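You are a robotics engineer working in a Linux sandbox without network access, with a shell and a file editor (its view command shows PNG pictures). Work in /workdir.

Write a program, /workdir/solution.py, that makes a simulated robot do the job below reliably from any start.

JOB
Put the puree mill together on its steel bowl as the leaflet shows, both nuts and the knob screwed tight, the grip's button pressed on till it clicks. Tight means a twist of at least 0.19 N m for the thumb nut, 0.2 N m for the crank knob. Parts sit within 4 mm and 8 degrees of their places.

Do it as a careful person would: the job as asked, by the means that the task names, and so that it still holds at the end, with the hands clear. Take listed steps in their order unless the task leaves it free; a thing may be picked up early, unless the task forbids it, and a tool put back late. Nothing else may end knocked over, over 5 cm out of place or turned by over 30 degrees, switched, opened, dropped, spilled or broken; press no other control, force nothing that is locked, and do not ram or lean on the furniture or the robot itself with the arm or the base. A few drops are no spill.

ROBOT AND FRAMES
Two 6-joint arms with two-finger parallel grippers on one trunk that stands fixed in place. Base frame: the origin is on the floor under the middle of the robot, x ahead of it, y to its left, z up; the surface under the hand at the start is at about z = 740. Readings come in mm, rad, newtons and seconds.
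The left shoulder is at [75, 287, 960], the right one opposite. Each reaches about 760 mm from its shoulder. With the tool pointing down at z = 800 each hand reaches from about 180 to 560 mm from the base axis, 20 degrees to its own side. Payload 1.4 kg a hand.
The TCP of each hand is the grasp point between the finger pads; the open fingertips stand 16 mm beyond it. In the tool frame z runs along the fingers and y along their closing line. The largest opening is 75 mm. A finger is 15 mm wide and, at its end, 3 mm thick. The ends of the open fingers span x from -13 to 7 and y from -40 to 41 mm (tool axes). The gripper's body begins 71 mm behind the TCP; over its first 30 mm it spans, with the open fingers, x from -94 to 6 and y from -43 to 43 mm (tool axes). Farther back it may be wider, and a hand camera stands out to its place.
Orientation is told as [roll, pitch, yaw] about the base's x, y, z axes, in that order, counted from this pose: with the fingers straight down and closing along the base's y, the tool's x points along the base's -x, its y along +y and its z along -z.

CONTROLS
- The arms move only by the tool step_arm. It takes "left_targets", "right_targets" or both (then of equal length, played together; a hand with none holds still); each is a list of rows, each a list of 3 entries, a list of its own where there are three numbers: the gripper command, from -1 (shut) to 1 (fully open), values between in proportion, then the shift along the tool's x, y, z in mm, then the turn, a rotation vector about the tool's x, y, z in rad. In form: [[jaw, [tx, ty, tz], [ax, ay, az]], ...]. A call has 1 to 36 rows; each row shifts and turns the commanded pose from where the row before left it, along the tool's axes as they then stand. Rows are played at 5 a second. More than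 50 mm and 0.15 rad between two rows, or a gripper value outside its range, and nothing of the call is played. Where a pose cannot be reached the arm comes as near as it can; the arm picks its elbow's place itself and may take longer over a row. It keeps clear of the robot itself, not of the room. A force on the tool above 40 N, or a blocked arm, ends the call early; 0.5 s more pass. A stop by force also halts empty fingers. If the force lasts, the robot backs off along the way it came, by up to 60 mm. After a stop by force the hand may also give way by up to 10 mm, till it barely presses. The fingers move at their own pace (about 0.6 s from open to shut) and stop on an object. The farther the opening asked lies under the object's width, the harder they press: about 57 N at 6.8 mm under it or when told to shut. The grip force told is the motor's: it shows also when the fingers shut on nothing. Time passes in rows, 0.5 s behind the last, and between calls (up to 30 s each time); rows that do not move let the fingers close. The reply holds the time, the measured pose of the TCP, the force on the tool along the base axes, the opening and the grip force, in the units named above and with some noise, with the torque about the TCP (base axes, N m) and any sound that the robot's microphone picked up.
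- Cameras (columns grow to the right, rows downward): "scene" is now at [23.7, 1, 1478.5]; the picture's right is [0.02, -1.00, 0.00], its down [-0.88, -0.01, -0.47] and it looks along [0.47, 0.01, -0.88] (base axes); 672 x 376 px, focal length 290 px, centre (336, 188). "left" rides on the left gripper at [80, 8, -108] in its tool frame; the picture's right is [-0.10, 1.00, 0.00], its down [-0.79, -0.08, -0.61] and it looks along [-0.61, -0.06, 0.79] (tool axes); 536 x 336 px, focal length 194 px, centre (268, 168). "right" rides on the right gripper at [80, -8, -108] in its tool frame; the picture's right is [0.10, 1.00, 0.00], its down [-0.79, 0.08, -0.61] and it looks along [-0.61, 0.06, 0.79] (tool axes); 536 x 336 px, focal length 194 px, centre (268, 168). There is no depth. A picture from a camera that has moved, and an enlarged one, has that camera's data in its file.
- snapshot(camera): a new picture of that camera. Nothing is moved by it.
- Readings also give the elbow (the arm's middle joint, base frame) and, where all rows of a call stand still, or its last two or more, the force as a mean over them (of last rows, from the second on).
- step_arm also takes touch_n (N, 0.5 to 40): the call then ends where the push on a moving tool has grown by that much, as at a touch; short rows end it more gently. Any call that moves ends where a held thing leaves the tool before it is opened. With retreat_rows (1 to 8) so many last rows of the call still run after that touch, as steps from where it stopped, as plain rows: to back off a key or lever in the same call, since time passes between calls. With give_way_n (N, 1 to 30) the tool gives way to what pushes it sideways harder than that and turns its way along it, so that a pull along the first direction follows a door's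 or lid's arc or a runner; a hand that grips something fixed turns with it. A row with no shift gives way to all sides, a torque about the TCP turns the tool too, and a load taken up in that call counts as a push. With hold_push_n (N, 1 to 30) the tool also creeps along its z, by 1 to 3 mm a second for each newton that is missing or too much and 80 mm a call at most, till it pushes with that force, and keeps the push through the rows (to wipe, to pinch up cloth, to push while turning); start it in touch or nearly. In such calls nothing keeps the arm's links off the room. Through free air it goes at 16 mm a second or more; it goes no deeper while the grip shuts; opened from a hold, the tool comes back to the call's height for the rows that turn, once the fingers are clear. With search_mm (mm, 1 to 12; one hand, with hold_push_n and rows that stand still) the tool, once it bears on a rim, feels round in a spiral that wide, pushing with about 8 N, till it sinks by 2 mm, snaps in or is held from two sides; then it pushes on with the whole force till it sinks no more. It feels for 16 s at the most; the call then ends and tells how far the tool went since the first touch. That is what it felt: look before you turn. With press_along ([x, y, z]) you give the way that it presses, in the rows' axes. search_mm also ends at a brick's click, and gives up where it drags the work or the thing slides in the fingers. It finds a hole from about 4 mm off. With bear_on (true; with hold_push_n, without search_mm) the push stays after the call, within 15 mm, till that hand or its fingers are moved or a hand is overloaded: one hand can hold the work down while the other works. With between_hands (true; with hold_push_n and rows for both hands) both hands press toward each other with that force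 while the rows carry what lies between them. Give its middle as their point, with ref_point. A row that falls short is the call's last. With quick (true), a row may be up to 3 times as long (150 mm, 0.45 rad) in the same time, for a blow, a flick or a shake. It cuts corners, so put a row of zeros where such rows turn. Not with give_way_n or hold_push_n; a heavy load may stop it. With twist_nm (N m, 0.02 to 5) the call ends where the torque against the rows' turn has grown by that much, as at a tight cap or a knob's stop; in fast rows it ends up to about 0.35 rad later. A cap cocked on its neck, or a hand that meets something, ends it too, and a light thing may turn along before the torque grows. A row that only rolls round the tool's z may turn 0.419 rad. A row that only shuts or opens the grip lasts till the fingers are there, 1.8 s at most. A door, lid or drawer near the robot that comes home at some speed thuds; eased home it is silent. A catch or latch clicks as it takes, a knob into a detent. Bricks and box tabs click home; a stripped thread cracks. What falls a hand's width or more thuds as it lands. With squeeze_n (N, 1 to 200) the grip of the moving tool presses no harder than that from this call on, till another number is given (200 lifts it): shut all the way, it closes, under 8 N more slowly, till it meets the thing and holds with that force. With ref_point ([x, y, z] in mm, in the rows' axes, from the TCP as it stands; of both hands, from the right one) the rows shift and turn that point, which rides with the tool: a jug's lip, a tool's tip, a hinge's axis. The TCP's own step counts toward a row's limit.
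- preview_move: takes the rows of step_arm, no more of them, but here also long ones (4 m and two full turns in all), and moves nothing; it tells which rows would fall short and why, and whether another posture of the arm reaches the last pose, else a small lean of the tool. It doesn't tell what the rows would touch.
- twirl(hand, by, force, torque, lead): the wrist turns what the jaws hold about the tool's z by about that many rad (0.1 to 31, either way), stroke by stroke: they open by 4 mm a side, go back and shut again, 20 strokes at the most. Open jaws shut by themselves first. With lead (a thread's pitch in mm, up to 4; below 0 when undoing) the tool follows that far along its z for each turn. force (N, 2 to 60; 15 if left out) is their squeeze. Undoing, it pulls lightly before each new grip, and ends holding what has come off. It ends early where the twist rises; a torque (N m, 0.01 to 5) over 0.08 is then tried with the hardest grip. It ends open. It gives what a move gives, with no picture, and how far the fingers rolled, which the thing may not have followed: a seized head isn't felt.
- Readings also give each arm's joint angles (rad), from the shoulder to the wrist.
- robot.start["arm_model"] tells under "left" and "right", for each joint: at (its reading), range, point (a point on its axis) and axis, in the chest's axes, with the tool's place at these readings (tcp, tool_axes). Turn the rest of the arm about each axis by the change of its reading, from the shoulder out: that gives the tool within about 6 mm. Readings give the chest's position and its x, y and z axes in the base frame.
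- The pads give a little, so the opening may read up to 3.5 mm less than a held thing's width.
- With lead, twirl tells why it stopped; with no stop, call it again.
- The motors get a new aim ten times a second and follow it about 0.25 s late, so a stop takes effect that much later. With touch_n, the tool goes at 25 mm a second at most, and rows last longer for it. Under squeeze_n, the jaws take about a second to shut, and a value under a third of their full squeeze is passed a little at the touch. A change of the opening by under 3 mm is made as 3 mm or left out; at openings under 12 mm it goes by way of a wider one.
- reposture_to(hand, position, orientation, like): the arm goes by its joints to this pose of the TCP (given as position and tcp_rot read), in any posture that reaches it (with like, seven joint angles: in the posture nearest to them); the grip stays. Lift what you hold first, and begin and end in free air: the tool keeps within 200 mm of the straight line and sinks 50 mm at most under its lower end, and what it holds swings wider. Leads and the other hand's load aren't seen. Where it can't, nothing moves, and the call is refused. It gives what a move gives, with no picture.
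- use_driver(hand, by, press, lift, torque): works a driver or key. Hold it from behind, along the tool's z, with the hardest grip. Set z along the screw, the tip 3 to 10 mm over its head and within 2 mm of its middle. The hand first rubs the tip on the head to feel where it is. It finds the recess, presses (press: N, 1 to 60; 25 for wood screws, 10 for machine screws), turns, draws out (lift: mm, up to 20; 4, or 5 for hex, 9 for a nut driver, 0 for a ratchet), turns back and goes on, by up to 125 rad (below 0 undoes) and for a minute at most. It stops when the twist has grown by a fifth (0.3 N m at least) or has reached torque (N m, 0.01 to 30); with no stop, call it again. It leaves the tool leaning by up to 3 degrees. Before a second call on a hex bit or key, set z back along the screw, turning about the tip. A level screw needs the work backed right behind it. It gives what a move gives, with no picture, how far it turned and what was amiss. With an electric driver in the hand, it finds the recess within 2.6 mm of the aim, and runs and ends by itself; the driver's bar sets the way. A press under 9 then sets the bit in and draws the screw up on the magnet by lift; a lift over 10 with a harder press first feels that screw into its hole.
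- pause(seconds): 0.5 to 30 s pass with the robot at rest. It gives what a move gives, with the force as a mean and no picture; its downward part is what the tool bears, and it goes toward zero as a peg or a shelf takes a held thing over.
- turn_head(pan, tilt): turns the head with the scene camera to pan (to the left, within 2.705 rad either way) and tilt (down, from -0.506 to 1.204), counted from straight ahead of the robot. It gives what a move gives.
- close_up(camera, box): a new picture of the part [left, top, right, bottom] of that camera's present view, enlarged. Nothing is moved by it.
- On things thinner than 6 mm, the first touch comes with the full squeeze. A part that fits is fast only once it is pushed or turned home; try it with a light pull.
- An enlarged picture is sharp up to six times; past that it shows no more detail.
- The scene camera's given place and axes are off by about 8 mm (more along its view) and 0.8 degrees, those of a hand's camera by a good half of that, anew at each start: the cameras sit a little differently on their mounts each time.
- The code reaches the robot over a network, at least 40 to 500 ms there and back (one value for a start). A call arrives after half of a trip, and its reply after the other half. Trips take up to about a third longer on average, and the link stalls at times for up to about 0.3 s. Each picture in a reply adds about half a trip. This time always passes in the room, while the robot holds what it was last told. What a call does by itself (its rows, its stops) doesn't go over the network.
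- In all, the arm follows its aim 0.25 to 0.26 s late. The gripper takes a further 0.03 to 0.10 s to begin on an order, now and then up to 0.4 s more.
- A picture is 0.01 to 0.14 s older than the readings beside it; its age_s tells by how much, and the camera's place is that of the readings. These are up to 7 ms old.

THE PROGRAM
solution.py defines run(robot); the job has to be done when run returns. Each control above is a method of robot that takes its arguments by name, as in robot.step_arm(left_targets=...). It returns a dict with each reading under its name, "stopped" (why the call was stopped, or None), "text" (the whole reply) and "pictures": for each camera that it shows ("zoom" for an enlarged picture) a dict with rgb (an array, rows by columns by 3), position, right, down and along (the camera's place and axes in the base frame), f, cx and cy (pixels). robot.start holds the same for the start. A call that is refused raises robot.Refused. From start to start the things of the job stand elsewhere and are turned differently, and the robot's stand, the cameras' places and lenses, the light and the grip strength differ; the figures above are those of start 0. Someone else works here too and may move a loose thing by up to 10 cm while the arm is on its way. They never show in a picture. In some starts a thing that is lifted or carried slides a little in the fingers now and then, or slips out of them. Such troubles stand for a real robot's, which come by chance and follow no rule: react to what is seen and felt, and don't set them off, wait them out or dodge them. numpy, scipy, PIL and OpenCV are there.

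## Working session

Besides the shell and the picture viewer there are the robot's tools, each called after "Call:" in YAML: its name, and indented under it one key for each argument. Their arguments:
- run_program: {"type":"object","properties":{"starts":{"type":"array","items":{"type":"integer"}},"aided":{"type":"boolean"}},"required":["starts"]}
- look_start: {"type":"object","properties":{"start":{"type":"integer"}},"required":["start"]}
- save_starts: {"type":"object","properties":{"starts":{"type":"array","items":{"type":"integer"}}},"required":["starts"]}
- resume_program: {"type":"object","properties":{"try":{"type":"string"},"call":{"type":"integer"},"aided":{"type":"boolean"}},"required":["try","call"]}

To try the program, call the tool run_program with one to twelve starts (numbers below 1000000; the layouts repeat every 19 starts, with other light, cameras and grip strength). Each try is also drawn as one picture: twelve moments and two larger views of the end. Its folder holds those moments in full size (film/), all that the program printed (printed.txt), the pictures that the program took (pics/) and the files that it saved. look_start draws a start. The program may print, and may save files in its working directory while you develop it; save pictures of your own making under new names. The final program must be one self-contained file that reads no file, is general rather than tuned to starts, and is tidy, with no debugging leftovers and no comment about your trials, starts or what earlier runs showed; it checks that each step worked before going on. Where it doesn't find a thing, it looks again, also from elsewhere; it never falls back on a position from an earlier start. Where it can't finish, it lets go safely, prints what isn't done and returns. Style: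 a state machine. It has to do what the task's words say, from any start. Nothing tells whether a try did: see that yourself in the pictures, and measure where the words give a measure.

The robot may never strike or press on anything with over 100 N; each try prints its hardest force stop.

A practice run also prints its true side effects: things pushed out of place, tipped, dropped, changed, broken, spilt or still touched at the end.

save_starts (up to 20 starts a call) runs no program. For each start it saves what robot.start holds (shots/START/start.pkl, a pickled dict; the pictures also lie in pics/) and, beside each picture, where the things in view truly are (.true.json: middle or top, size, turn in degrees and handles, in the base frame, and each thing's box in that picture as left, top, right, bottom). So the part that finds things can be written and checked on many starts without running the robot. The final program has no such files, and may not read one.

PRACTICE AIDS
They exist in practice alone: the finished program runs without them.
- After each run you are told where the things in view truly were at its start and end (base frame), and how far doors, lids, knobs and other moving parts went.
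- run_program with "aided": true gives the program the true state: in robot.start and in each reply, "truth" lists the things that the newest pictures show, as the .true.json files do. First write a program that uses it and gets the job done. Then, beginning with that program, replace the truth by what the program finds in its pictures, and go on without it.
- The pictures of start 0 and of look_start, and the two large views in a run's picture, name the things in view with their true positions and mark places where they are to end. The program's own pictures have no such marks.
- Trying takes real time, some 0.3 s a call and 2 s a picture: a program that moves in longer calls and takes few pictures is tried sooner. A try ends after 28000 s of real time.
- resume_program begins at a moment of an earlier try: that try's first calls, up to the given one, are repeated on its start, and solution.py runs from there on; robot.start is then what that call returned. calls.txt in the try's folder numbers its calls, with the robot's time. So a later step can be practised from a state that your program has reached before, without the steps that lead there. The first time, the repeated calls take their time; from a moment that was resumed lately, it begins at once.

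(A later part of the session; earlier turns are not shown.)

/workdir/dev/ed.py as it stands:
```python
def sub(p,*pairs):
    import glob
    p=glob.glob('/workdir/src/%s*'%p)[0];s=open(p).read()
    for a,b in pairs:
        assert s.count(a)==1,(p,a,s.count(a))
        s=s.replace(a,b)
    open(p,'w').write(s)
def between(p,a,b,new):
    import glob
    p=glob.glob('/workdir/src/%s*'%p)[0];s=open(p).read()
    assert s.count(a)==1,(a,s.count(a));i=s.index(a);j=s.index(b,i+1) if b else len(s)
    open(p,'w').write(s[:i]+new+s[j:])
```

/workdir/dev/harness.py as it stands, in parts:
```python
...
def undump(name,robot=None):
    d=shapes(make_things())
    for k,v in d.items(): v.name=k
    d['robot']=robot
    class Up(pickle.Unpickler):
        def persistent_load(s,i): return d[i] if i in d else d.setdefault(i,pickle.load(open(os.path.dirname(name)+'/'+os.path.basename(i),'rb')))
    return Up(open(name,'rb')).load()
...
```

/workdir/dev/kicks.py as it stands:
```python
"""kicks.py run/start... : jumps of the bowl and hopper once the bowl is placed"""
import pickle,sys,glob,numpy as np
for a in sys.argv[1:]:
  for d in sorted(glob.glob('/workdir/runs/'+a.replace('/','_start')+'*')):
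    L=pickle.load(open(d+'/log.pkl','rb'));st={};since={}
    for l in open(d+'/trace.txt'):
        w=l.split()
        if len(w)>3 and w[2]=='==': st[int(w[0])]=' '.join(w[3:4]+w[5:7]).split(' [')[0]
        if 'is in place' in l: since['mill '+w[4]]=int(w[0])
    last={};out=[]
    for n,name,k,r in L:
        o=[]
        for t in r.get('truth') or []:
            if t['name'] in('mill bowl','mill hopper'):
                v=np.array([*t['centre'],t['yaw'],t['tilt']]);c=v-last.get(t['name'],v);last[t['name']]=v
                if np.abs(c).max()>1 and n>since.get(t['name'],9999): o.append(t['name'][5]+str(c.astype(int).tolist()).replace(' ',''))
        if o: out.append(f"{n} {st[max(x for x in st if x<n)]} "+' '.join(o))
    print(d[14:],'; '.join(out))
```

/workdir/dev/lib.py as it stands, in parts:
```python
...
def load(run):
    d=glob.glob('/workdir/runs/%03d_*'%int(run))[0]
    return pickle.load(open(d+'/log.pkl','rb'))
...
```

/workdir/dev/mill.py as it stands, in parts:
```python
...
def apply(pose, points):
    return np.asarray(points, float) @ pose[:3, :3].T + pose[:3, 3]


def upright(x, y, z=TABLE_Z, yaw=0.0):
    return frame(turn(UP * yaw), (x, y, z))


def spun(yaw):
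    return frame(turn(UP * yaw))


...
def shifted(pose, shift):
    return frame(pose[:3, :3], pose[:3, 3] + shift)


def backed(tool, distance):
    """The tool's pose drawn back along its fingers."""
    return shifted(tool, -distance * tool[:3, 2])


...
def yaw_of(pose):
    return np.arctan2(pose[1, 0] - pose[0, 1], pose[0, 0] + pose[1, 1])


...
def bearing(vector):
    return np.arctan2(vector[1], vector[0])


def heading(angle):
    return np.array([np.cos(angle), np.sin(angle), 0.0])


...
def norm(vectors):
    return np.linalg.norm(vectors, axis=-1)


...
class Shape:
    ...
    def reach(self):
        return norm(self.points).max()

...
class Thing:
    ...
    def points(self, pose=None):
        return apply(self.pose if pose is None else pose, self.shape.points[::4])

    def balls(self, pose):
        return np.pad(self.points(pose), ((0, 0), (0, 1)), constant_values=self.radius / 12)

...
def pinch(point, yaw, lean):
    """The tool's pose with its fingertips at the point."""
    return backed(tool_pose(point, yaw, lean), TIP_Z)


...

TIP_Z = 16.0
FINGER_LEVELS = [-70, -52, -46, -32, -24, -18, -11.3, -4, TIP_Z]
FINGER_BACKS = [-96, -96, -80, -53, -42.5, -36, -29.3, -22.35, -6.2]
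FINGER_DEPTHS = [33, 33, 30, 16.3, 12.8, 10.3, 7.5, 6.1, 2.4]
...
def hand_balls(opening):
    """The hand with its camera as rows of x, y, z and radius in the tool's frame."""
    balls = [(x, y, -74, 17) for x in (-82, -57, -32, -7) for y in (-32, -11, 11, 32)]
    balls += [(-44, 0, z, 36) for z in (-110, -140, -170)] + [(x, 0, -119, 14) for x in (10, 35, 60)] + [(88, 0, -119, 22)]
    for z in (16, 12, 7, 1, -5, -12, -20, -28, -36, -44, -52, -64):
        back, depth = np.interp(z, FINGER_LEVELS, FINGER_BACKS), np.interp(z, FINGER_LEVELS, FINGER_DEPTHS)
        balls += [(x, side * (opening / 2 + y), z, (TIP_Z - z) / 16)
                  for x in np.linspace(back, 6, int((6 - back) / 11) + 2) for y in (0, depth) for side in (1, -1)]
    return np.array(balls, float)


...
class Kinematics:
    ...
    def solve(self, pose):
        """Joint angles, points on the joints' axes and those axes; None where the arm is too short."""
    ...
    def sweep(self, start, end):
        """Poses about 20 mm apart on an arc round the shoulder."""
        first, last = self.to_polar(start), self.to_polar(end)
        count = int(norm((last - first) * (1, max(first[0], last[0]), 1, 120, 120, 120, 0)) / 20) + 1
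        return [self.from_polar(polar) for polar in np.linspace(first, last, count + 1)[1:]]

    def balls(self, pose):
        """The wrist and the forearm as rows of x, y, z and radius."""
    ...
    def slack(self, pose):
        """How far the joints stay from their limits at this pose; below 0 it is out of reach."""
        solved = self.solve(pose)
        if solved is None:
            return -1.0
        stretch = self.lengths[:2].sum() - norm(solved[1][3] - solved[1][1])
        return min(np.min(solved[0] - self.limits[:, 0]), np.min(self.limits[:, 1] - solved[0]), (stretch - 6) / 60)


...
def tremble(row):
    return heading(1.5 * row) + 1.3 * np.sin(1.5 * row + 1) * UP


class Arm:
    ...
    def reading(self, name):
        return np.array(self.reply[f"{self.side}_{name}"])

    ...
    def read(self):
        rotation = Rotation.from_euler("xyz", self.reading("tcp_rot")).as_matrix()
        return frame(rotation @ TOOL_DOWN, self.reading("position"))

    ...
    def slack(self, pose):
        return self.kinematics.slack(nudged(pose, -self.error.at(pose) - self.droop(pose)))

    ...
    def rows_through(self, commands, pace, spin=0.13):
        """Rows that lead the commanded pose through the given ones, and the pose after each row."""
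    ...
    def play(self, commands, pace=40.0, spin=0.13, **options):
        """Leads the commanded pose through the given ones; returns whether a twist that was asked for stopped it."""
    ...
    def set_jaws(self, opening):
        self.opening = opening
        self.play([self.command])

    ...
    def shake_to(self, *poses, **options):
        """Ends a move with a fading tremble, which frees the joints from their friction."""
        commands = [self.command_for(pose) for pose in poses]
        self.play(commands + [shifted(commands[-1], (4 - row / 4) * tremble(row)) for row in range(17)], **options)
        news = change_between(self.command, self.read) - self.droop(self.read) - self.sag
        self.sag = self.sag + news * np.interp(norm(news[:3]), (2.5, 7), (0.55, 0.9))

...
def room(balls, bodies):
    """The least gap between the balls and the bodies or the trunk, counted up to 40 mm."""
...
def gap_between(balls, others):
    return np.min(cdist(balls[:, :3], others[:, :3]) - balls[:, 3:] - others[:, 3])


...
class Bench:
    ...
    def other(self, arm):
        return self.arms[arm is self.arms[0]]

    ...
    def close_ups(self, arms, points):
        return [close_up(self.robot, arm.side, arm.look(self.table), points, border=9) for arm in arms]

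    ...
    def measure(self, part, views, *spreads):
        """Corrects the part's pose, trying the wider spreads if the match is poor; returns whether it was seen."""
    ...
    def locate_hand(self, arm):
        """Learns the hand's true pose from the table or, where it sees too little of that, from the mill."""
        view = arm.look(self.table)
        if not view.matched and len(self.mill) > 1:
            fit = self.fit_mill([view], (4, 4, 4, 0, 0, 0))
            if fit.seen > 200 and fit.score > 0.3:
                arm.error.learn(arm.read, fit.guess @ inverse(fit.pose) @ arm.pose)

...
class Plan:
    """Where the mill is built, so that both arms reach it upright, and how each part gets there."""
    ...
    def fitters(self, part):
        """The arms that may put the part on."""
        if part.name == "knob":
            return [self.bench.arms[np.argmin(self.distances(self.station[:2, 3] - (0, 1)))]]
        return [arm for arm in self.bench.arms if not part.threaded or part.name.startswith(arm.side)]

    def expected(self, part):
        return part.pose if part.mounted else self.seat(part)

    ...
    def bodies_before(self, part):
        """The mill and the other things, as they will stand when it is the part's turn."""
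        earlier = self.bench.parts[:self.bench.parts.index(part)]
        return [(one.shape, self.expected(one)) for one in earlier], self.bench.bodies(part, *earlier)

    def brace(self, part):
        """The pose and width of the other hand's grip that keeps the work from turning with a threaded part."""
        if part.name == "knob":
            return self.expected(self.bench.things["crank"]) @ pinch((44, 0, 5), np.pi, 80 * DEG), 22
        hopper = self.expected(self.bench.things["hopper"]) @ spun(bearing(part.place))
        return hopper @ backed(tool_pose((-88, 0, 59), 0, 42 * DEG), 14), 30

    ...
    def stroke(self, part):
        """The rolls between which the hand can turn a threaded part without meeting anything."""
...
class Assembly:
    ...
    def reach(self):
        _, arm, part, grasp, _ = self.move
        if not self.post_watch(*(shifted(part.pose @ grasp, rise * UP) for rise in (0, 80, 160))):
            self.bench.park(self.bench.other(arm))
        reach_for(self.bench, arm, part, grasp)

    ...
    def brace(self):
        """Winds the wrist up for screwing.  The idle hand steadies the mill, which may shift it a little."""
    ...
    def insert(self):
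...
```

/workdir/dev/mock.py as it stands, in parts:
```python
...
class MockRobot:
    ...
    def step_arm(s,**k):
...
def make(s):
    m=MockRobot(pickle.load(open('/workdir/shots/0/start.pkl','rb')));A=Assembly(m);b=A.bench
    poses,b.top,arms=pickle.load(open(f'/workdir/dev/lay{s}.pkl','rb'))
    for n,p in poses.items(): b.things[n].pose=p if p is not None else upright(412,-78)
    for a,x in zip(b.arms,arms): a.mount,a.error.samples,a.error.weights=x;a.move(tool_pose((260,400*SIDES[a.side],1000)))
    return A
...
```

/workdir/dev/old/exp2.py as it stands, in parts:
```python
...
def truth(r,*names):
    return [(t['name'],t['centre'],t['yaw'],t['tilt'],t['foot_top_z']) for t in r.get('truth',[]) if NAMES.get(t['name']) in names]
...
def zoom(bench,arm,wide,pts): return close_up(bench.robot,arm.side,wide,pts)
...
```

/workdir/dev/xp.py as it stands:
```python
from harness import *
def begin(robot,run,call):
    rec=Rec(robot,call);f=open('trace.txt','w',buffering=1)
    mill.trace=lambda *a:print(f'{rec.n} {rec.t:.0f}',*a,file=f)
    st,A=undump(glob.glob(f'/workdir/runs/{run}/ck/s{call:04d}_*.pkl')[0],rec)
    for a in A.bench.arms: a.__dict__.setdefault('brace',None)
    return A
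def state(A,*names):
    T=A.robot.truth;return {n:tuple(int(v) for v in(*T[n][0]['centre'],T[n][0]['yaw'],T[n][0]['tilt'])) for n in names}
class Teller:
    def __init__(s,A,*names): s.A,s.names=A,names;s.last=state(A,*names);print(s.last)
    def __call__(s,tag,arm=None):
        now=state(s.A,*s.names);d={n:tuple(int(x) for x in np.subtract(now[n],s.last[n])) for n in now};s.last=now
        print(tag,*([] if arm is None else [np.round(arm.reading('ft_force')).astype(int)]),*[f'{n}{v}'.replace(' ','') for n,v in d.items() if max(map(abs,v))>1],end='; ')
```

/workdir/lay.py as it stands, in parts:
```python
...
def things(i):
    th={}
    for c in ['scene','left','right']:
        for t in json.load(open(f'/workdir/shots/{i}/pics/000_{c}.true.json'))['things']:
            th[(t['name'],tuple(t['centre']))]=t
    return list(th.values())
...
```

```bash
cd /workdir; python3 - <<'E'
import pickle,sys
sys.path.insert(0,'dev')
from harness import *
rows=[]
for d in glob.glob('/workdir/runs/03[2349]_*'):
    try: L=pickle.load(open(d+'/log.pkl','rb'));st,A=undump(sorted(glob.glob(d+'/ck/s*'))[0])
    except Exception: continue
    for n,name,k,r in L:
        for a in A.bench.arms:
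            if a.side+'_targets' in k:
                a.reply=r;P=a.read;s=a.kinematics.solve(P)
                if s is None: continue
                cam=apply(P,(88,0,-119));sh,el=s[1][1:3]
                line=np.linspace(sh,el,30);dd=norm(line-cam)
                rows.append((round(dd.min()),int(dd.argmin()),d[14:],n,a.side,np.round(cam-sh).tolist(),'out of reach' in r['text']))
last=None
for x in sorted(rows)[:60]:
    if (x[0],x[2])!=last: print(x)
    last=(x[0],x[2])
E
```

```text
(59, 5, '039_start38', 100, 'right', [6.0, -6.0, 75.0], False)
(60, 4, '039_start25', 35, 'right', [13.0, 4.0, 67.0], True)
(60, 7, '033_start29', 43, 'right', [-16.0, -19.0, 86.0], False)
(61, 4, '039_start25', 25, 'right', [13.0, 4.0, 69.0], True)
(61, 5, '039_start38', 90, 'right', [7.0, 1.0, 74.0], True)
(61, 7, '033_start29', 60, 'right', [-16.0, -19.0, 87.0], False)
(61, 7, '039_start57', 127, 'right', [-7.0, -20.0, 86.0], False)
(62, 7, '033_start29', 78, 'right', [-16.0, -18.0, 89.0], False)
(63, 6, '033_start25', 96, 'right', [-7.0, -13.0, 85.0], False)
(64, 0, '033_start25', 325, 'right', [43.0, 37.0, 31.0], False)
(64, 6, '039_start44', 94, 'right', [-2.0, -8.0, 83.0], False)
(68, 3, '033_start29', 25, 'right', [27.0, 13.0, 66.0], False)
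(68, 5, '039_start57', 107, 'right', [14.0, 2.0, 79.0], False)
(69, 5, '039_start57', 106, 'right', [15.0, 1.0, 79.0], False)
(71, 2, '033_start25', 354, 'right', [32.0, 19.0, 63.0], False)
(72, 2, '033_start25', 25, 'right', [31.0, 21.0, 64.0], False)
(73, 1, '034_start25', 387, 'right', [36.0, 22.0, 61.0], False)
(73, 2, '033_start25', 75, 'right', [35.0, 21.0, 63.0], False)
(73, 2, '034_start25', 399, 'right', [35.0, 23.0, 62.0], False)
(75, 2, '033_start25', 183, 'right', [36.0, 22.0, 64.0], False)
(76, 2, '033_start25', 182, 'right', [38.0, 22.0, 64.0], False)
(78, 1, '039_start44', 74, 'right', [40.0, 28.0, 62.0], False)
(79, 1, '039_start44', 73, 'right', [40.0, 29.0, 63.0], False)
(87, 7, '039_start57', 73, 'left', [1.0, -5.0, 109.0], False)
(91, 7, '039_start38', 73, 'left', [9.0, -14.0, 109.0], False)
(93, 5, '039_start57', 41, 'left', [19.0, -32.0, 95.0], False)
(98, 5, '039_start38', 41, 'left', [26.0, -35.0, 99.0], False)
(99, 5, '033_start38', 41, 'left', [25.0, -35.0, 99.0], False)
(109, 3, '033_start38', 104, 'left', [42.0, -59.0, 86.0], False)
```

```bash
cd /workdir; python3 - <<'E'
import sys; sys.path.insert(0,'dev')
from ed import *
sub('50',("""        stretch = self.lengths[:2].sum() - norm(solved[1][3] - solved[1][1])
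        return min(np.min(solved[0] - self.limits[:, 0]), np.min(self.limits[:, 1] - solved[0]), (stretch - 6) / 60)
""","""        angles, (_, shoulder, elbow, knuckle, _, _), _ = solved
        stretch = self.lengths[:2].sum() - norm(knuckle - shoulder)
        camera, upper = apply(pose, CAMERA_AT) - shoulder, (elbow - shoulder) / self.lengths[0]
        camera_gap = norm(camera - max(camera @ upper, 0) * upper) - 64
        return min(*(angles - self.limits[:, 0]), *(self.limits[:, 1] - angles), (stretch - 6) / 60, camera_gap / 80)
"""),
('''"""How far the joints stay from their limits at this pose; below 0 it is out of reach."""''','''"""How far the joints stay from their limits, and the camera from the arm; below 0 the pose is out of reach."""'''))
sub('35',("+ [(88, 0, -119, 22)]","+ [(*CAMERA_AT, 22)]"),("TIP_Z = 16.0\n","TIP_Z = 16.0\nCAMERA_AT = (88, 0, -119)\n"))
E
cat > solution.py <<'E'
import sys; sys.path.insert(0,'/workdir/dev')
from xp import *
def run(robot):
    A=begin(robot,'033_start25',289);b=A.bench;L,R=b.arms;H=b.things['hopper'];nut=b.things['left nut']
    say=Teller(A,'hopper','bowl','disc','bar')
    pose,w=A.plan.brace(nut);R.opening=40
    R.shake_to(*R.kinematics.sweep(R.pose,backed(pose,70))[::-2][::-1],backed(pose,40));b.locate_hand(R)
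    for i in range(10):
        if say.last['hopper'][4]>3: break
        try:
            b.measure(H,b.close_ups([R],H.points()),(3,3,0,0,0,.03),(9,9,0,0,0,.2));pose,w=A.plan.brace(nut)
            R.shake_to(shifted(pose,(0,0,-1.5)));z=R.read[2,3];c0=R.command
            R.opening=0;c=shifted(c0,(0,0,9));R.play([c0,c],pace=4.5);say('shut');print(round(R.read[2,3]-z,1),say.last['hopper'][2::2],end=' ')
            R.play([shifted(c,(0,0,-2)),shifted(c,(0,0,2))]*2+[c],pace=.5);say('ud');print(round(R.read[2,3]-z,1),end=' ')
            R.play([shifted(c,3*tremble(r)) for r in range(25)]+[c]);say('wig');print(round(R.read[2,3]-z,1),end=' ')
            R.play([shifted(c,6*heading(r*.25)) for r in range(25)]+[c]);say('circ');print(round(R.read[2,3]-z,1),say.last['hopper'][2::2],end=' ')
        except Setback as e: say(str(e)[22:100],R);break
        R.set_jaws(40);R.play([c0]);say('open');print()
E
```

```text
(no output)
```

Call:
resume_program:
  try: "033_start25"
  call: 289
  aided: true

```text
start 25: the program ran to its end; ended at 724 s after 69 calls; force stops 1, the hardest at 40 N; side effects: mill hopper is still touched; mill nut0 is still touched; picture: runs/040_start25/film.png
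truly, at the start (base frame, mm): mill bowl middle [546.0, 11.0, 777.0], turned -14.0 degrees; mill hopper middle [568.0, 311.0, 782.0], turned 98.0 degrees; sieve disc middle [576.0, -170.0, 757.0], turned 131.0 degrees; mill paddle middle [582.0, -412.0, 788.0], turned -3.0 degrees; mill spring middle [409.0, 110.0, 747.0], turned -75.0 degrees; thrust collar middle [480.0, -290.0, 743.0], turned 92.0 degrees; cross bar middle [362.0, 207.0, 757.0], turned -91.0 degrees; mill crank middle [341.0, 46.0, 767.0], turned -78.0 degrees; wooden grip middle [369.0, -349.0, 757.0], turned 87.0 degrees; thumb nut middle [387.0, -32.0, 747.0], turned 43.0 degrees; thumb nut middle [454.0, -346.0, 747.0], turned -147.0 degrees; crank knob middle [635.0, -292.0, 747.0], turned 54.0 degrees; grip button middle [456.0, -181.0, 747.0], turned 146.0 degrees; bar rest middle [362.0, 207.0, 747.0], turned -91.0 degrees
truly, at the end (base frame, mm): mill bowl middle [349.0, -80.0, 777.0], turned -73.0 degrees; mill hopper middle [350.0, -81.0, 843.0], turned 95.0 degrees; sieve disc middle [342.0, -81.0, 839.0], turned -126.0 degrees; mill paddle middle [373.0, -80.0, 850.0], turned 83.0 degrees; mill spring middle [371.0, -80.0, 849.0], turned -94.0 degrees; thrust collar middle [381.0, -79.0, 852.0], turned -163.0 degrees; cross bar middle [485.0, -117.0, 753.0], turned -123.0 degrees; mill crank middle [402.0, 370.0, 767.0], turned -59.0 degrees; wooden grip middle [369.0, -349.0, 757.0], turned 87.0 degrees; thumb nut middle [434.0, 301.0, 768.0], turned 79.0 degrees; thumb nut middle [454.0, -346.0, 747.0], turned -147.0 degrees; crank knob middle [399.0, -285.0, 747.0], turned 63.0 degrees; bar rest middle [362.0, 207.0, 747.0], turned -91.0 degrees
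{'hopper': (361, -49, 842, 91, 0), 'bowl': (360, -49, 777, -78, 0), 'disc': (362, -49, 820, -163, 0), 'bar': (362, -49, 869, -89, 0)}
shut; 1.4 (843, 0) ud; 1.8 wig hopper(-1,-3,0,0,0) bowl(-1,-4,0,1,0) disc(-1,-3,1,0,0) bar(-1,-2,0,0,0); 3.3 circ; 3.3 (843, 1) open disc(0,0,-2,0,-1); 
shut; 2.1 (843, 1) ud; 2.3 wig hopper(0,-2,0,0,0) bowl(-1,-4,0,1,0) disc(-1,-2,1,0,0); 3.2 circ bar(1,-2,0,0,0); 3.5 (843, 1) open disc(0,0,-2,0,-1); 
shut; 2.3 (843, 1) ud; 2.9 wig hopper(-1,-2,0,-1,0) bowl(-1,-3,0,0,0) disc(-1,-2,0,0,0) bar(-1,-2,0,0,0); 3.3 circ hopper(0,-2,0,0,0) bowl(-1,-2,0,0,0) disc(0,-2,0,0,0) bar(0,-2,0,0,0); 3.4 (843, 1) open disc(0,0,-2,0,-1); 
shut; 1.6 (842, 0) ud; 1.8 wig hopper(0,-2,0,0,0) bowl(-1,-4,0,1,0) disc(-1,-2,1,0,0) bar(-1,-2,0,0,0); 2.9 circ hopper(0,-2,0,0,0) disc(1,-2,0,0,0) bar(1,-2,0,0,0); 2.9 (843, 1) open disc(0,0,-2,0,-1); 
shut; 2.1 (843, 1) ud; 2.3 wig hopper(0,-2,1,0,0) bowl(0,-3,0,0,0) disc(-1,-2,0,0,0) bar(-1,-2,1,0,0); 3.7 circ; 3.7 (844, 1) open hopper(0,0,-2,0,-1) disc(0,1,-2,0,-1); 
shut; 1.8 (843, 1) ud; 2.5 wig; 2.7 circ; 2.9 (843, 1) open disc(-1,1,-2,-1,-1); 
shut hopper(1,2,1,1,1) bowl(1,2,0,0,0) disc(2,1,3,-1,3) bar(7,2,14,-5,9); 1.8 (843, 1) ud; 2.4 wig; 2.9 circ hopper(-1,-2,1,0,1) disc(-1,-2,1,0,1) bar(0,-2,0,0,1); 3.8 (844, 2) open hopper(1,0,-2,1,-2) disc(0,0,-4,0,-3) bar(-3,-1,-3,-1,-5); 
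 stopped in row 2 (right hand): the force on the tool passed its limit at 40 N [ 1 -1  0] hopper(-5,-7,1,1,1) bowl(-5,-6,0,2,0) disc(-14,-7,19,37,69) bar(126,-41,-126,-27,165);
```

```bash
cd /workdir; cat > solution.py <<'E'
import sys; sys.path.insert(0,'/workdir/dev')
from xp import *
def run(robot):
    A=begin(robot,'033_start25',289);b=A.bench;L,R=b.arms;H=b.things['hopper'];nut=b.things['left nut']
    say=Teller(A,'hopper','bowl','disc','bar')
    pose,w=A.plan.brace(nut);R.opening=40
    R.shake_to(*R.kinematics.sweep(R.pose,backed(pose,70))[::-2][::-1],backed(pose,40));b.locate_hand(R)
    top=lambda:A.robot.truth['hopper'][0]['foot_top_z'][1]-884
    for i in range(24):
        if say.last['hopper'][4]>3 or say.last['bar'][4]>3: break
        try:
            b.measure(H,b.close_ups([R],H.points()),(3,3,0,0,0,.03),(9,9,0,0,0,.2));pose,w=A.plan.brace(nut)
            R.shake_to(shifted(pose,(0,0,-14)));z=R.read[2,3];c0=R.command
            rows,poses=R.rows_through([shifted(c0,(0,0,24))],8.01)
            for r in rows[1:]: r[0]=-1
            R.reply=A.robot.step_arm(right_targets=rows);R.command=poses[-1];R.opening=0
            print(round(R.read[2,3]-z,1),top(),R.reading('gripper_width'),R.reply['stopped'] or '',end=' ')
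            if R.reply['stopped']: say('');break
        except Setback as e: say(str(e)[22:100],R);break
        R.set_jaws(40);say('')
E
```

```text
(no output)
```

Call:
resume_program:
  try: "033_start25"
  call: 289
  aided: true

```text
start 25: the program ran to its end; ended at 702 s after 122 calls; force stops 0; side effects: mill nut0 is still touched; picture: runs/041_start25/film.png
truly, at the start (base frame, mm): mill bowl middle [546.0, 11.0, 777.0], turned -14.0 degrees; mill hopper middle [568.0, 311.0, 782.0], turned 98.0 degrees; sieve disc middle [576.0, -170.0, 757.0], turned 131.0 degrees; mill paddle middle [582.0, -412.0, 788.0], turned -3.0 degrees; mill spring middle [409.0, 110.0, 747.0], turned -75.0 degrees; thrust collar middle [480.0, -290.0, 743.0], turned 92.0 degrees; cross bar middle [362.0, 207.0, 757.0], turned -91.0 degrees; mill crank middle [341.0, 46.0, 767.0], turned -78.0 degrees; wooden grip middle [369.0, -349.0, 757.0], turned 87.0 degrees; thumb nut middle [387.0, -32.0, 747.0], turned 43.0 degrees; thumb nut middle [454.0, -346.0, 747.0], turned -147.0 degrees; crank knob middle [635.0, -292.0, 747.0], turned 54.0 degrees; grip button middle [456.0, -181.0, 747.0], turned 146.0 degrees; bar rest middle [362.0, 207.0, 747.0], turned -91.0 degrees
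truly, at the end (base frame, mm): mill bowl middle [325.0, -120.0, 777.0], turned -78.0 degrees; mill hopper middle [326.0, -119.0, 842.0], turned 83.0 degrees; sieve disc middle [326.0, -120.0, 820.0], turned -169.0 degrees; mill paddle middle [326.0, -119.0, 854.0], turned 42.0 degrees; cross bar middle [326.0, -120.0, 869.0], turned -97.0 degrees; mill crank middle [402.0, 370.0, 767.0], turned -59.0 degrees; thumb nut middle [434.0, 301.0, 768.0], turned 79.0 degrees; grip button middle [456.0, -181.0, 747.0], turned 146.0 degrees; bar rest middle [362.0, 207.0, 747.0], turned -91.0 degrees
{'hopper': (361, -49, 842, 91, 0), 'bowl': (360, -49, 777, -78, 0), 'disc': (362, -49, 820, -163, 0), 'bar': (362, -49, 869, -89, 0)}
12.5 9.0 29.5   hopper(-2,-3,0,-1,0) bowl(-1,-3,0,0,0) disc(-2,-4,0,0,0) bar(-2,-3,0,-1,0); 13.3 11.0 29.5   hopper(-2,-6,0,-1,0) bowl(-2,-5,0,0,0) disc(-2,-5,0,-1,0) bar(-2,-5,0,-1,0); 11.3 8.0 29.5   hopper(-2,-3,0,0,0) bowl(-2,-3,0,0,0) disc(-1,-4,0,0,0) bar(-2,-5,0,0,0); 13.0 11.0 29.3   hopper(-1,-3,0,0,0) bowl(-1,-4,0,-1,0) disc(-2,-3,0,-1,0) bar(-1,-2,0,0,0); 14.5 10.0 29.5   hopper(-1,-4,0,-1,0) bowl(-1,-3,0,1,0) disc(-1,-3,0,0,0) bar(-2,-4,0,0,0); 13.7 10.0 29.5   hopper(-2,-2,0,0,0) bowl(-2,-3,0,-1,0) disc(-2,-2,0,-1,0) bar(-1,-2,0,-1,0); 14.5 9.0 29.5   hopper(-1,-3,0,-1,0) bowl(-1,-2,0,0,0) disc(-1,-3,0,0,0) bar(-1,-3,0,0,0); 13.7 10.0 29.5   hopper(-1,-3,0,0,0) bowl(-1,-3,0,0,0) disc(-1,-3,0,0,0) bar(-1,-4,0,0,0); 15.1 14.0 29.3   hopper(-2,-1,0,0,0) bowl(-1,-3,0,0,0) disc(-2,-1,0,0,0) bar(-3,0,0,-1,0); 13.8 9.0 29.5   hopper(-1,-4,0,-1,0) bowl(-2,-2,0,1,0) disc(-1,-4,0,-1,0) bar(0,-4,0,0,0); 14.5 11.0 29.5   bowl(-1,-2,0,0,0); 14.0 11.0 29.5   hopper(-2,-4,0,-1,0) bowl(-1,-2,0,0,0) disc(-2,-3,0,-1,0) bar(-2,-3,0,0,0); 15.2 10.0 29.5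   hopper(-1,-2,0,1,0) bowl(-1,-3,0,0,0) disc(-1,-2,0,0,0) bar(-1,-2,0,0,0); 15.2 11.0 29.5   hopper(-1,-3,0,-1,0) bowl(-2,-3,0,0,0) disc(-1,-3,0,0,0) bar(-1,-3,0,-1,0); 15.5 10.0 29.5   hopper(-1,-4,0,0,0) bowl(-2,-3,0,1,0) disc(-1,-4,0,0,0) bar(-1,-4,0,0,0); 15.1 11.0 29.5   hopper(-3,-4,0,0,0) bowl(-2,-4,0,0,0) disc(-3,-4,0,0,0) bar(-3,-4,0,0,0); 15.6 11.0 29.5   bowl(-1,-3,0,0,0) disc(-1,-2,0,0,0) bar(-1,-2,0,0,0); 14.4 14.0 29.4   hopper(-2,-4,0,-1,0) bowl(-2,-4,0,0,0) disc(-3,-4,0,0,0) bar(-3,-4,0,-1,0); 14.6 11.0 29.5   hopper(-2,-5,0,0,0) bowl(-2,-3,0,0,0) disc(-1,-5,0,0,0) bar(-1,-5,0,0,0); 16.5 10.0 29.5   hopper(-1,-2,0,0,0) bowl(-1,-3,0,0,0) disc(-1,-2,0,0,0) bar(-2,-2,0,0,0); 15.4 11.0 29.5   hopper(-3,-4,0,0,0) bowl(-2,-3,0,0,0) disc(-2,-3,0,0,0) bar(-2,-3,0,0,0); 16.6 15.0 29.5   hopper(0,-2,0,0,0) bowl(-2,-3,0,-1,0) disc(-1,-2,0,0,0) bar(0,-2,0,0,0); 16.3 13.0 29.5   hopper(-1,-2,0,0,0) bowl(-1,-3,0,0,0) disc(-2,-3,0,0,0) bar(-2,-3,0,0,0); 15.5 15.0 29.3   disc(-1,-2,0,-1,0) bar(-1,-2,0,-1,0);
```

```bash
cd /workdir; ls pics start0 start0/pics | head -40; ls runs | head -8; ls runs/001*/pics | head -20; ls *.png
```

```text
pics:

start0:
pics

start0/pics:
000_left.json
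000_left.png
000_right.json
000_right.png
000_scene.json
000_scene.png
002_start0
003_start0
004_start0
005_start0
006_start0
007_start0
008_start0
009_start0
m.png
m0.png
m1.pngls: cannot access 'runs/001*/pics': No such file or directory
```

```bash
cd /workdir; ls runs/002*/pics | head -20; python3 - <<'E'
import glob,cv2,numpy as np
fs=sorted(glob.glob('/workdir/runs/002*/pics/*.png'))[:6]
ims=[cv2.resize(cv2.imread(f),(504,282)) for f in fs]
while len(ims)%2: ims.append(ims[0]*0)
cv2.imwrite('/workdir/m.png',np.vstack([np.hstack(ims[i:i+2]) for i in range(0,len(ims),2)]))
E
```

```text
000_left.json
000_left.png
000_right.json
000_right.png
000_scene.json
000_scene.png
005_scene.json
005_scene.png
006_zoom.json
006_zoom.png
007_zoom.json
007_zoom.png
008_zoom.json
008_zoom.png
009_zoom.json
009_zoom.png
010_zoom.json
010_zoom.png
011_zoom.json
011_zoom.png
```

View /workdir/m.png

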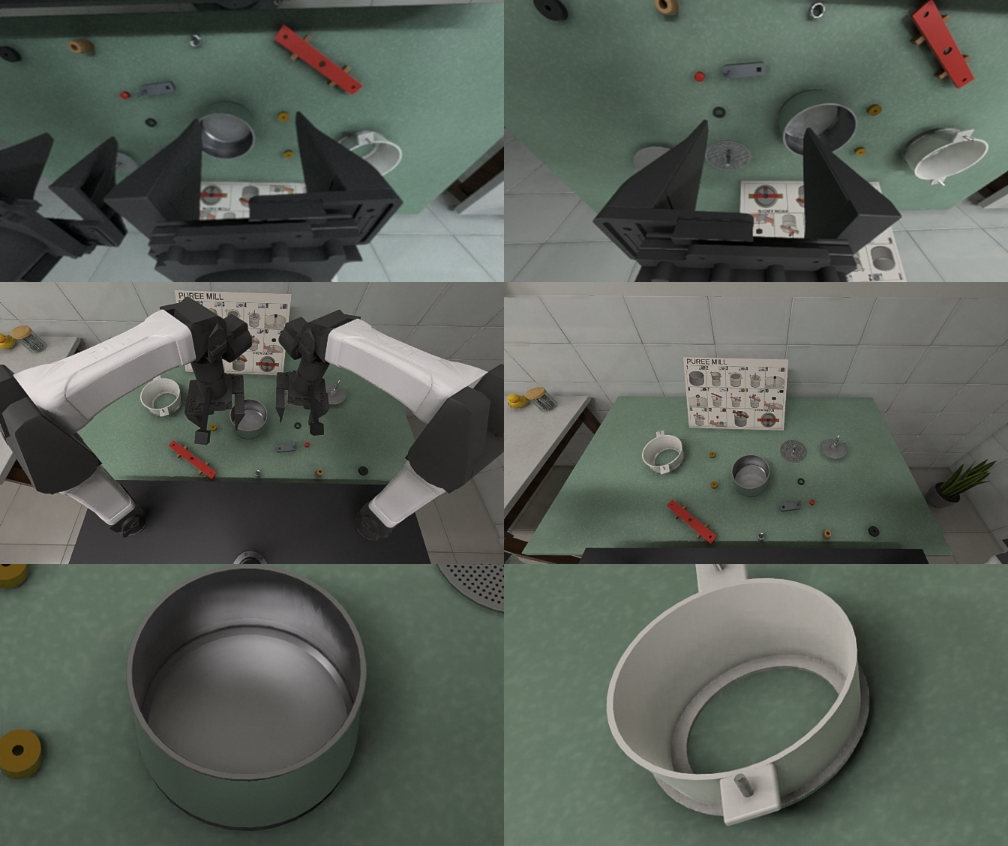

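```bash
cd /workdir; python3 - <<'E'
import glob,cv2,numpy as np,json
best=[]
for f in sorted(glob.glob('/workdir/runs/00[2-5]*/pics/*zoom.png')):
    im=cv2.imread(f).astype(int)
    w=((im.min(axis=2)>130)&(im[...,2]>im[...,1])).mean()
    best.append((w,f))
print(sorted(best)[-5:])
import shutil;shutil.copy(sorted(best)[-1][1],'/workdir/m.png')
E
```

```text
[(np.float64(0.16442265070921985), '/workdir/runs/002_start0/pics/025_zoom.png'), (np.float64(0.31214776469098277), '/workdir/runs/002_start0/pics/023_zoom.png'), (np.float64(0.321297967325228), '/workdir/runs/002_start0/pics/024_zoom.png'), (np.float64(0.36852124493414384), '/workdir/runs/002_start0/pics/020_zoom.png'), (np.float64(0.5449436423505573), '/workdir/runs/002_start0/pics/022_zoom.png')]
```

View /workdir/m.png

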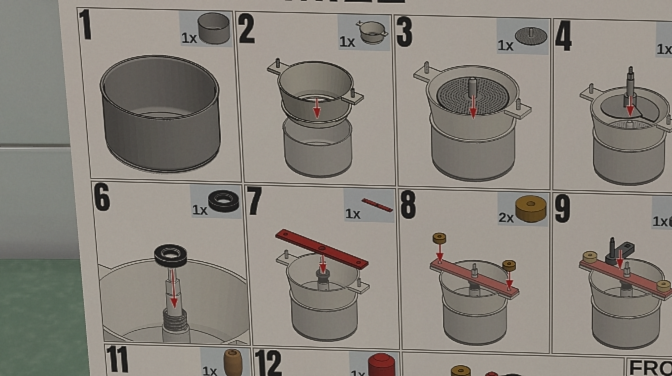

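```bash
cd /workdir; python3 dev/kicks.py 028 029 030 031 032 033 2>&1 | cut -c1-700; grep -h "in place" runs/0[23]*/trace.txt | awk '{print $5,$6}' | sort | uniq -c; cat dev/mock.py dev/mocks.sh
```

```text
028_start22 
028_start25 
028_start32 154 INSERT disc b[16,8,0,-15,0] h[15,8,0,-19,0]; 157 INSERT disc h[0,-1,0,-19,0]; 159 INSERT disc b[23,17,2,-3,2] h[21,16,3,7,3]; 160 INSERT disc b[17,-23,-2,337,-2] h[-33,-20,11,95,0]; 163 INSERT disc h[-5,0,-2,-1,7]; 164 INSERT disc h[4,-1,2,1,-7]; 166 INSERT disc h[-4,-1,-2,-1,20]; 167 ALIGN disc h[0,1,0,3,-3]
028_start38 
029_start32 
030_start32 
Traceback (most recent call last):
  File "/workdir/dev/kicks.py", line 5, in <module>
    L=pickle.load(open(d+'/log.pkl','rb'));st={};since={}
                  ~~~~^^^^^^^^^^^^^^^^^^^
FileNotFoundError: [Errno 2] No such file or directory: '/workdir/runs/031_start32/log.pkl'
      2 bar is
      7 bowl is
      2 collar is
      6 disc is
      7 hopper is
      1 left nut
      6 paddle is
      2 spring is
from lib import *
class MockRobot:
    class Refused(Exception): pass
    def __init__(s,start):
        s.start=start;s.r={k:v for k,v in start.items() if k not in('pictures','truth')};s.r.update(text='',stopped=None,heard='click');s.n=0;s.calls=0
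        s.T={h:frame(Rotation.from_euler('xyz',start[h+'_tcp_rot']).as_matrix()@TOOL_DOWN,start[h+'_position']) for h in SIDES}
    def out(s):
        s.calls+=1
        for h,T in s.T.items(): s.r[h+'_position']=T[:3,3].copy();s.r[h+'_tcp_rot']=Rotation.from_matrix(T[:3,:3]@TOOL_DOWN).as_euler('xyz')
        return dict(s.r)
    def step_arm(s,**k):
        for h in SIDES:
            rows=k.get(h+'_targets',[])
            assert len(rows)<=36
            for j,t,a in rows:
                assert norm(np.array(t))<=50*(3 if k.get('quick') else 1) and norm(np.array(a))<=.15*(3 if k.get('quick') else 1)
                s.T[h]=s.T[h]@frame(turn(a),t);s.r[h+'_gripper_width']=max(12,(j+1)*37.5);s.r['time']+=.2;s.r[h+'_wrist_torque']=[0,0,.6 if j==-1 else .1];WATCH(s,h)
        s.n+='twist_nm' in k;s.r['stopped']='twist' if 'twist_nm' in k and s.n%10==0 else None
        s.r['time']=round(s.r['time']+.7,1)
        return s.out()
    def __getattr__(s,n): return lambda **k:s.out()
CUR={}
def WATCH(s,h):
    A=CUR.get('A')
    if not A or not A.move or not os.environ.get('GAP'): return
    L,R=[a.balls(a.error.true_pose(s.T[a.side]),max(s.r[a.side+'_gripper_width'],a.brace[1] if a.brace else 28)) for a in A.bench.arms];g=gap_between(L,R);k=A.move.part.name+h[0]+str([a.brace is not None for a in A.bench.arms].count(True))
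    if g<CUR['gaps'].get(k,8): CUR['gaps'][k]=round(float(g))
class FakeFit:
    def __init__(s,shapes,guess,views,spread,others=()): s.pose=s.guess=guess;s.change=np.zeros(6);s.score=.7;s.seen=300
fake=types.SimpleNamespace(matched=([1],[1]),pose=I4)
mill.Fit=FakeFit;Arm.look=lambda *a:fake;mill.close_up=lambda *a,**k:fake;Arm.grips=lambda *a:True;mill.trace=lambda *a:0
Bench.picture_scene=Bench.survey=lambda s:None
_wd=mill.work_down
def wd(b,arm,seat): _wd(b,arm,seat);arm.move(seat@inverse(arm.hold));return True
mill.work_down=wd
def make(s):
    m=MockRobot(pickle.load(open('/workdir/shots/0/start.pkl','rb')));A=Assembly(m);b=A.bench
    poses,b.top,arms=pickle.load(open(f'/workdir/dev/lay{s}.pkl','rb'))
    for n,p in poses.items(): b.things[n].pose=p if p is not None else upright(412,-78)
    for a,x in zip(b.arms,arms): a.mount,a.error.samples,a.error.weights=x;a.move(tool_pose((260,400*SIDES[a.side],1000)))
    return A
out=[]
def say(t):
    if 'in place' not in t and 'tightened' not in t and 'click' not in t and 'assembled' not in t: out.append(t[:70])
mill.print=say;Assembly.MOST_SETBACKS=1
_nt=Plan.next_transfer
def nt(p):
    m,mount=_nt(p);k=m.arm.kinematics;lean=round(-k.to_polar(m.part.pose@m.grasp)[5]/DEG)
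    if not mount or m.cost>LIM: out.append(f"{m.arm.side[0].upper()}:{m.part.name.replace('left ','l').replace('right ','r')}{'' if mount else '>'+'%d,%d'%tuple(m.goal[:2,3])}"+(f"(c{m.cost:.0f} l{lean} r{k.roll(m.part.pose@m.grasp):.1f},{k.roll(m.goal@m.grasp):.1f})" if m.cost>LIM else ''))
    return m,mount
Plan.next_transfer=nt;LIM=float(os.environ.get('LIM',7))
if __name__=='__main__':
    for s in map(int,sys.argv[1:]):
        out.clear();CUR.clear();A=make(s);CUR.update(A=A,gaps={});t=time.time();A.run(State.CHOOSE)
        print(s,f'cpu{time.time()-t:.0f} t{A.robot.r["time"]:.0f}',A.plan and A.plan.station[:2,3],*out,CUR['gaps'] or '',flush=True)
cd /workdir/dev; python3 mock.py 20 21 22 23 24 25 26 27 28 29 > a.txt 2>&1 & python3 mock.py 30 31 32 33 34 35 36 37 38 > b.txt 2>&1; wait; cat a.txt b.txt | sed -E 's/ [LR]:[a-z]+>[-0-9,]+/./g; s/ cpu[0-9]+//; s/\[[^]]*\]//' | tr '\n' ';'
```

```bash
cd /workdir; cat dev/a.txt dev/b.txt | cut -c1-230; cat > dev/k2.py <<'E'
from mock import *
A=make(25);b=A.bench;P=Plan(b)
for t in b.things.values():
    if t.name!='leaflet': t.pose=None
knob=b.things['knob']
def seat(self,part):
    if part.host is None: return self.station
    host=self.expected(self.bench.things[part.host]);holder=self.bench.other(*self.fitters(knob));crank=np.pi/2*SIDES[holder.side]
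    yaw={"hopper":np.pi/2,"paddle":crank+np.pi/2,"crank":crank}.get(part.name,yaw_of(host))
    return upright(*apply(host,part.place),yaw)
Plan.seat=seat
for st in ((360,-50),(335,-65),(330,-20),(310,-100)):
  P.station=upright(*st)
  for lean,r in ((60,46),(66,42),(72,36),(72,30),(78,24)):
    Plan.brace=lambda s,part:(s.expected(b.things['hopper'])@spun(np.pi)@pinch((-r,0,70),0,lean*DEG),26)
    br,w=P.brace(knob);L=b.arms[0]
    print(st,lean,r,np.round(P.stroke(knob),2),round(L.slack(br),2),round(L.slack(backed(br,60)),2),round(room(L.balls(shifted(br,-5*UP),40),P.bodies_before(knob)[0]),1),round(room(L.balls(br,40),[]),1),L.kinematics.solve(br)[0].round(2))
E
cd dev; python3 k2.py
```

```text
20 cpu42 t1016 [340. -70.] R:collar>395,-285 R:grip>365,-330 R:spring>440,-285 L:lnut>365,315 R:rnut>335,-270 R:knob>410,-210 {'knob': -10}
21 cpu51 t1016 [340. -80.] R:spring>395,-315 R:rnut>440,-300 L:collar>410,315 L:lnut>350,330 {'knob': -10}
22 cpu36 t1015 [350. -60.] R:rnut>395,-300 R:grip>440,-300 R:spring>410,-240 L:lnut>395,300 L:crank>500,330 R:knob>380,-360 {'knob': -9}
23 cpu30 t1049 [340. -70.] R:spring>395,-300 R:collar>440,-285 L:lnut>395,300 R:rnut>410,-345 L:bar>425,450 {'knob': -10}
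24 cpu55 t1007 [370. -40.] R:spring>380,-270 R:rnut>350,-315 R:grip>425,-255 R:button>335,-270 R:knob>350,-375 R:crank(c11 l0 r-1.8,-1.4) {'knob': -10}
25 cpu36 t958 [350. -70.] L:lnut>440,300 L:crank>395,390 R:knob>395,-285 {'knob': -9}
26 cpu51 t1007 [360. -60.] R:spring>395,-300 R:rnut>410,-345 L:button>380,315 R:paddle>290,-375 L:lnut>425,330 {'knob': -9}
27 cpu40 t1005 [380. -90.] L:bar>410,330 L:lnut>395,270 R:knob>410,-300 R:rnut>365,-270 R:crank>560,-345 {'knob': -10}
28 cpu35 t1017 [350. -80.] R:rnut>395,-315 R:knob>470,-315 R:grip>350,-270 R:spring>335,-330(c8 l46 r0.8,0.9) L:lnut>395,300 {'knob': -9}
29 cpu44 t940 [350. -80.] L:lnut>395,315(c14 l46 r-1.4,-0.6) R:rnut>365,-285 {'knob': -9}
30 cpu60 t1025 [360.  50.] L:knob>380,375 L:collar>380,210 L:lnut>410,420 R:rnut>395,-300 L:grip>335,405 {'knob': -7}
31 cpu58 t1043 [350.  50.] R:spring>410,-300 L:bar>275,435 L:knob>335,285 L:collar>365,240 R:rnut>380,-255 {'knob': -7}
32 cpu38 t975 [340. -70.] R:spring>380,-330 R:rnut>440,-345 R:paddle>530,-375 L:bar>410,330 {'knob': -10}
33 cpu52 t1013 [380.  40.] L:lnut>455,315 L:collar>350,345 L:bar>440,450 L:knob>410,360 R:grip>395,-300 {'knob': -8}
34 cpu33 t1020 [370. -80.] R:collar>440,-315 L:bar>410,390 R:rnut>365,-270 R:button>425,-360 R:crank>590,-480 {'knob': -10}
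35 cpu45 t1009 [340.  70.] R:rnut>395,-300 R:button>440,-300 R:disc>410,-405 R:crank>350,-210 L:knob>335,285 {'knob': -7}
36 cpu45 t1006 [360. -40.] R:collar>395,-300 L:rnut>305,-45 R:rnut>425,-345 R:knob>365,-345 R:grip>350,-270 {'knob': -9}
37 cpu38 t977 [360.  50.] R:rnut>365,-315 L:button>455,285 R:disc>365,-210 L:knob>335,300(c7 l36 r-0.0,-0.8) {'knob': -7}
38 cpu54 t971 [350.  50.] R:rnut>395,-300 R:knob>290,45 L:knob>365,300 {'knob': -7}
(360, -50) 60 46 [-1.8 -1.2] 0.73 0.64 1.0 40.0 [ 0.51  0.3   2.18 -0.04  0.71 -0.73]
(360, -50) 66 42 [-1.8  -0.75] 0.66 0.55 0.7 40.0 [ 0.49  0.32  2.25 -0.25  0.63 -0.65]
(360, -50) 72 36 [-1.8  -0.75] 0.59 0.46 0.2 40.0 [ 0.48  0.37  2.32 -0.5   0.56 -0.54]
(360, -50) 72 30 [-1.8 -1.2] 0.61 0.47 2.2 40.0 [ 0.49  0.38  2.31 -0.52  0.58 -0.52]
(360, -50) 78 24 [-1.8  -0.75] 0.56 0.41 -2.2 40.0 [ 0.48  0.46  2.36 -0.82  0.52 -0.38]
(335, -65) 60 46 [-1.8 -1.2] 0.73 0.69 1.0 40.0 [ 0.59  0.25  2.26 -0.14  0.77 -0.64]
(335, -65) 66 42 [-1.8  -0.75] 0.66 0.6 0.7 40.0 [ 0.57  0.28  2.33 -0.35  0.69 -0.57]
(335, -65) 72 36 [-1.8  -0.75] 0.6 0.52 0.2 40.0 [ 0.55  0.34  2.4  -0.61  0.63 -0.47]
(335, -65) 72 30 [-1.8 -1.2] 0.61 0.54 2.2 40.0 [ 0.57  0.35  2.38 -0.62  0.64 -0.45]
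(335, -65) 78 24 [-1.8  -0.75] 0.5 0.47 -2.2 40.0 [ 0.56  0.44  2.43 -0.92  0.59 -0.32]
(330, -20) 60 46 [-1.8  -1.35] 0.64 0.61 1.0 40.0 [ 0.47  0.17  2.34 -0.04  0.69 -0.77]
(330, -20) 66 42 [-1.8 -0.9] 0.57 0.5 0.7 40.0 [ 0.45  0.2   2.41 -0.24  0.6  -0.7 ]
(330, -20) 72 36 [-1.8  -0.75] 0.51 0.41 0.2 40.0 [ 0.43  0.26  2.48 -0.51  0.53 -0.59]
(330, -20) 72 30 [-1.8  -1.35] 0.52 0.43 2.2 40.0 [ 0.45  0.27  2.47 -0.53  0.54 -0.57]
(330, -20) 78 24 [-1.8 -0.9] 0.47 0.35 -2.2 40.0 [ 0.44  0.36  2.53 -0.86  0.48 -0.42]
(310, -100) 60 46 [-1.8 -1.2] 0.72 0.66 1.0 40.0 [ 0.72  0.26  2.28 -0.24  0.86 -0.52]
(310, -100) 66 42 [-1.8  -0.75] 0.65 0.57 0.7 40.0 [ 0.7   0.29  2.35 -0.47  0.79 -0.45]
(310, -100) 72 36 [-1.8  -0.75] 0.59 0.49 0.2 40.0 [ 0.69  0.35  2.41 -0.72  0.74 -0.36]
(310, -100) 72 30 [-1.8 -1.2] 0.61 0.5 2.2 40.0 [ 0.7   0.36  2.4  -0.72  0.76 -0.35]
(310, -100) 78 24 [-1.8  -0.75] 0.43 0.44 -2.2 40.0 [ 0.69  0.45  2.44 -1.    0.72 -0.25]
```

```bash
cd /workdir/dev; python3 - <<'E'
s=open('k2.py').read();s=s[:s.index('for st in')]+'''
for st in ((360,-50),(340,-70)):
  P.station=upright(*st)
  for lean,r in ((60,46),(66,42),(72,36)):
    Plan.brace=lambda s,part:(s.expected(b.things['hopper'])@spun(np.pi)@pinch((-r,0,70),0,lean*DEG),26)
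    o=[]
    for l2 in (0,8,12,16,20,24):
      Plan.turning=lambda self,arm,part,seat,roll:pinch(seat[:3,3]+(part.tip_z+1)*UP,bearing(seat[:3,3]-arm.kinematics.base)+roll,l2*DEG)
      o.append(np.round(P.stroke(knob),2).tolist())
    print(st,lean,r,*o)
'''
exec(s)
E
```

```text
(360, -50) 60 46 [-1.8, -1.2] [-1.5, -1.5] [-1.5, -1.5] [0, 0] [0, 0] [0, 0]
(360, -50) 66 42 [-1.8, -0.75] [-1.65, -1.35] [-1.65, -1.5] [-1.5, -1.5] [0, 0] [0.9, 0.9]
(360, -50) 72 36 [-1.8, -0.75] [-1.8, -0.75] [-1.65, -0.6] [-1.65, -1.05] [0.9, 0.9] [0.45, 1.35]
(340, -70) 60 46 [-1.8, -1.2] [-1.5, -1.5] [-1.5, -1.5] [0, 0] [0, 0] [0, 0]
(340, -70) 66 42 [-1.8, -0.75] [-1.65, -1.35] [-1.65, -1.5] [-1.5, -1.5] [0, 0] [0.9, 0.9]
(340, -70) 72 36 [-1.8, -0.75] [-1.8, -0.75] [-1.65, -0.6] [-1.65, -1.05] [0.9, 0.9] [0.45, 1.35]
```

```bash
cd /workdir/dev; python3 - <<'E'
s=open('k2.py').read();s=s[:s.index('for st in')]+'''
P.station=upright(350,-60);L,R=b.arms
for lean,r,l2 in ((72,36,0),(72,36,12),(80,44,0),(80,44,12)):
    br=P.expected(b.things['hopper'])@spun(np.pi)@pinch((-r,0,70),0,lean*DEG);seat=P.seat(knob);H=L.balls(br,26)
    o=[]
    for roll in np.arange(-1.8,1.81,.3):
      B=R.balls(pinch(seat[:3,3]+4*UP,bearing(seat[:3,3]-R.kinematics.base)+roll,l2*DEG),45)
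      o.append((gap_between(B,H[:-8]),gap_between(B,H[-8:]),room(B,P.bodies_before(knob)[0])))
    print(lean,r,l2);print(np.round(o).astype(int).T)
'''
exec(s)
E
```

```text
72 36 0
[[ 16  19  12   8   2  -5 -19 -19 -22 -19 -21 -17 -19]
 [ 55  80  86  83  79  59  38  34  31  27  28  33  42]
 [  8   4   4   4   4   4   1   1   5  12   4   0   1]]
72 36 12
[[ -2  12   4   4   3  -4 -13 -13 -15  -2 -14 -11 -15]
 [ 44  76  76  77  76  55  42  44  56  56  43  42  57]
 [  7   3   3   3   3   4   3   7  10  12  10   7   4]]
80 44 0
[[ 29  28  26  27  23   5  -5 -11 -10  -7  -8 -12  -3]
 [ 77 100 107 104 101  81  57  50  61  59  51  53  72]
 [  8   4   4   4   4   4   1   1   5  12   4   0   1]]
80 44 12
[[  3  20  24  24  25   6   1  -1   7   7   7   2   4]
 [ 59  91 100 103  99  80  65  64  77  78  66  63  75]
 [  7   3   3   3   3   4   3   7  10  12  10   7   4]]
```

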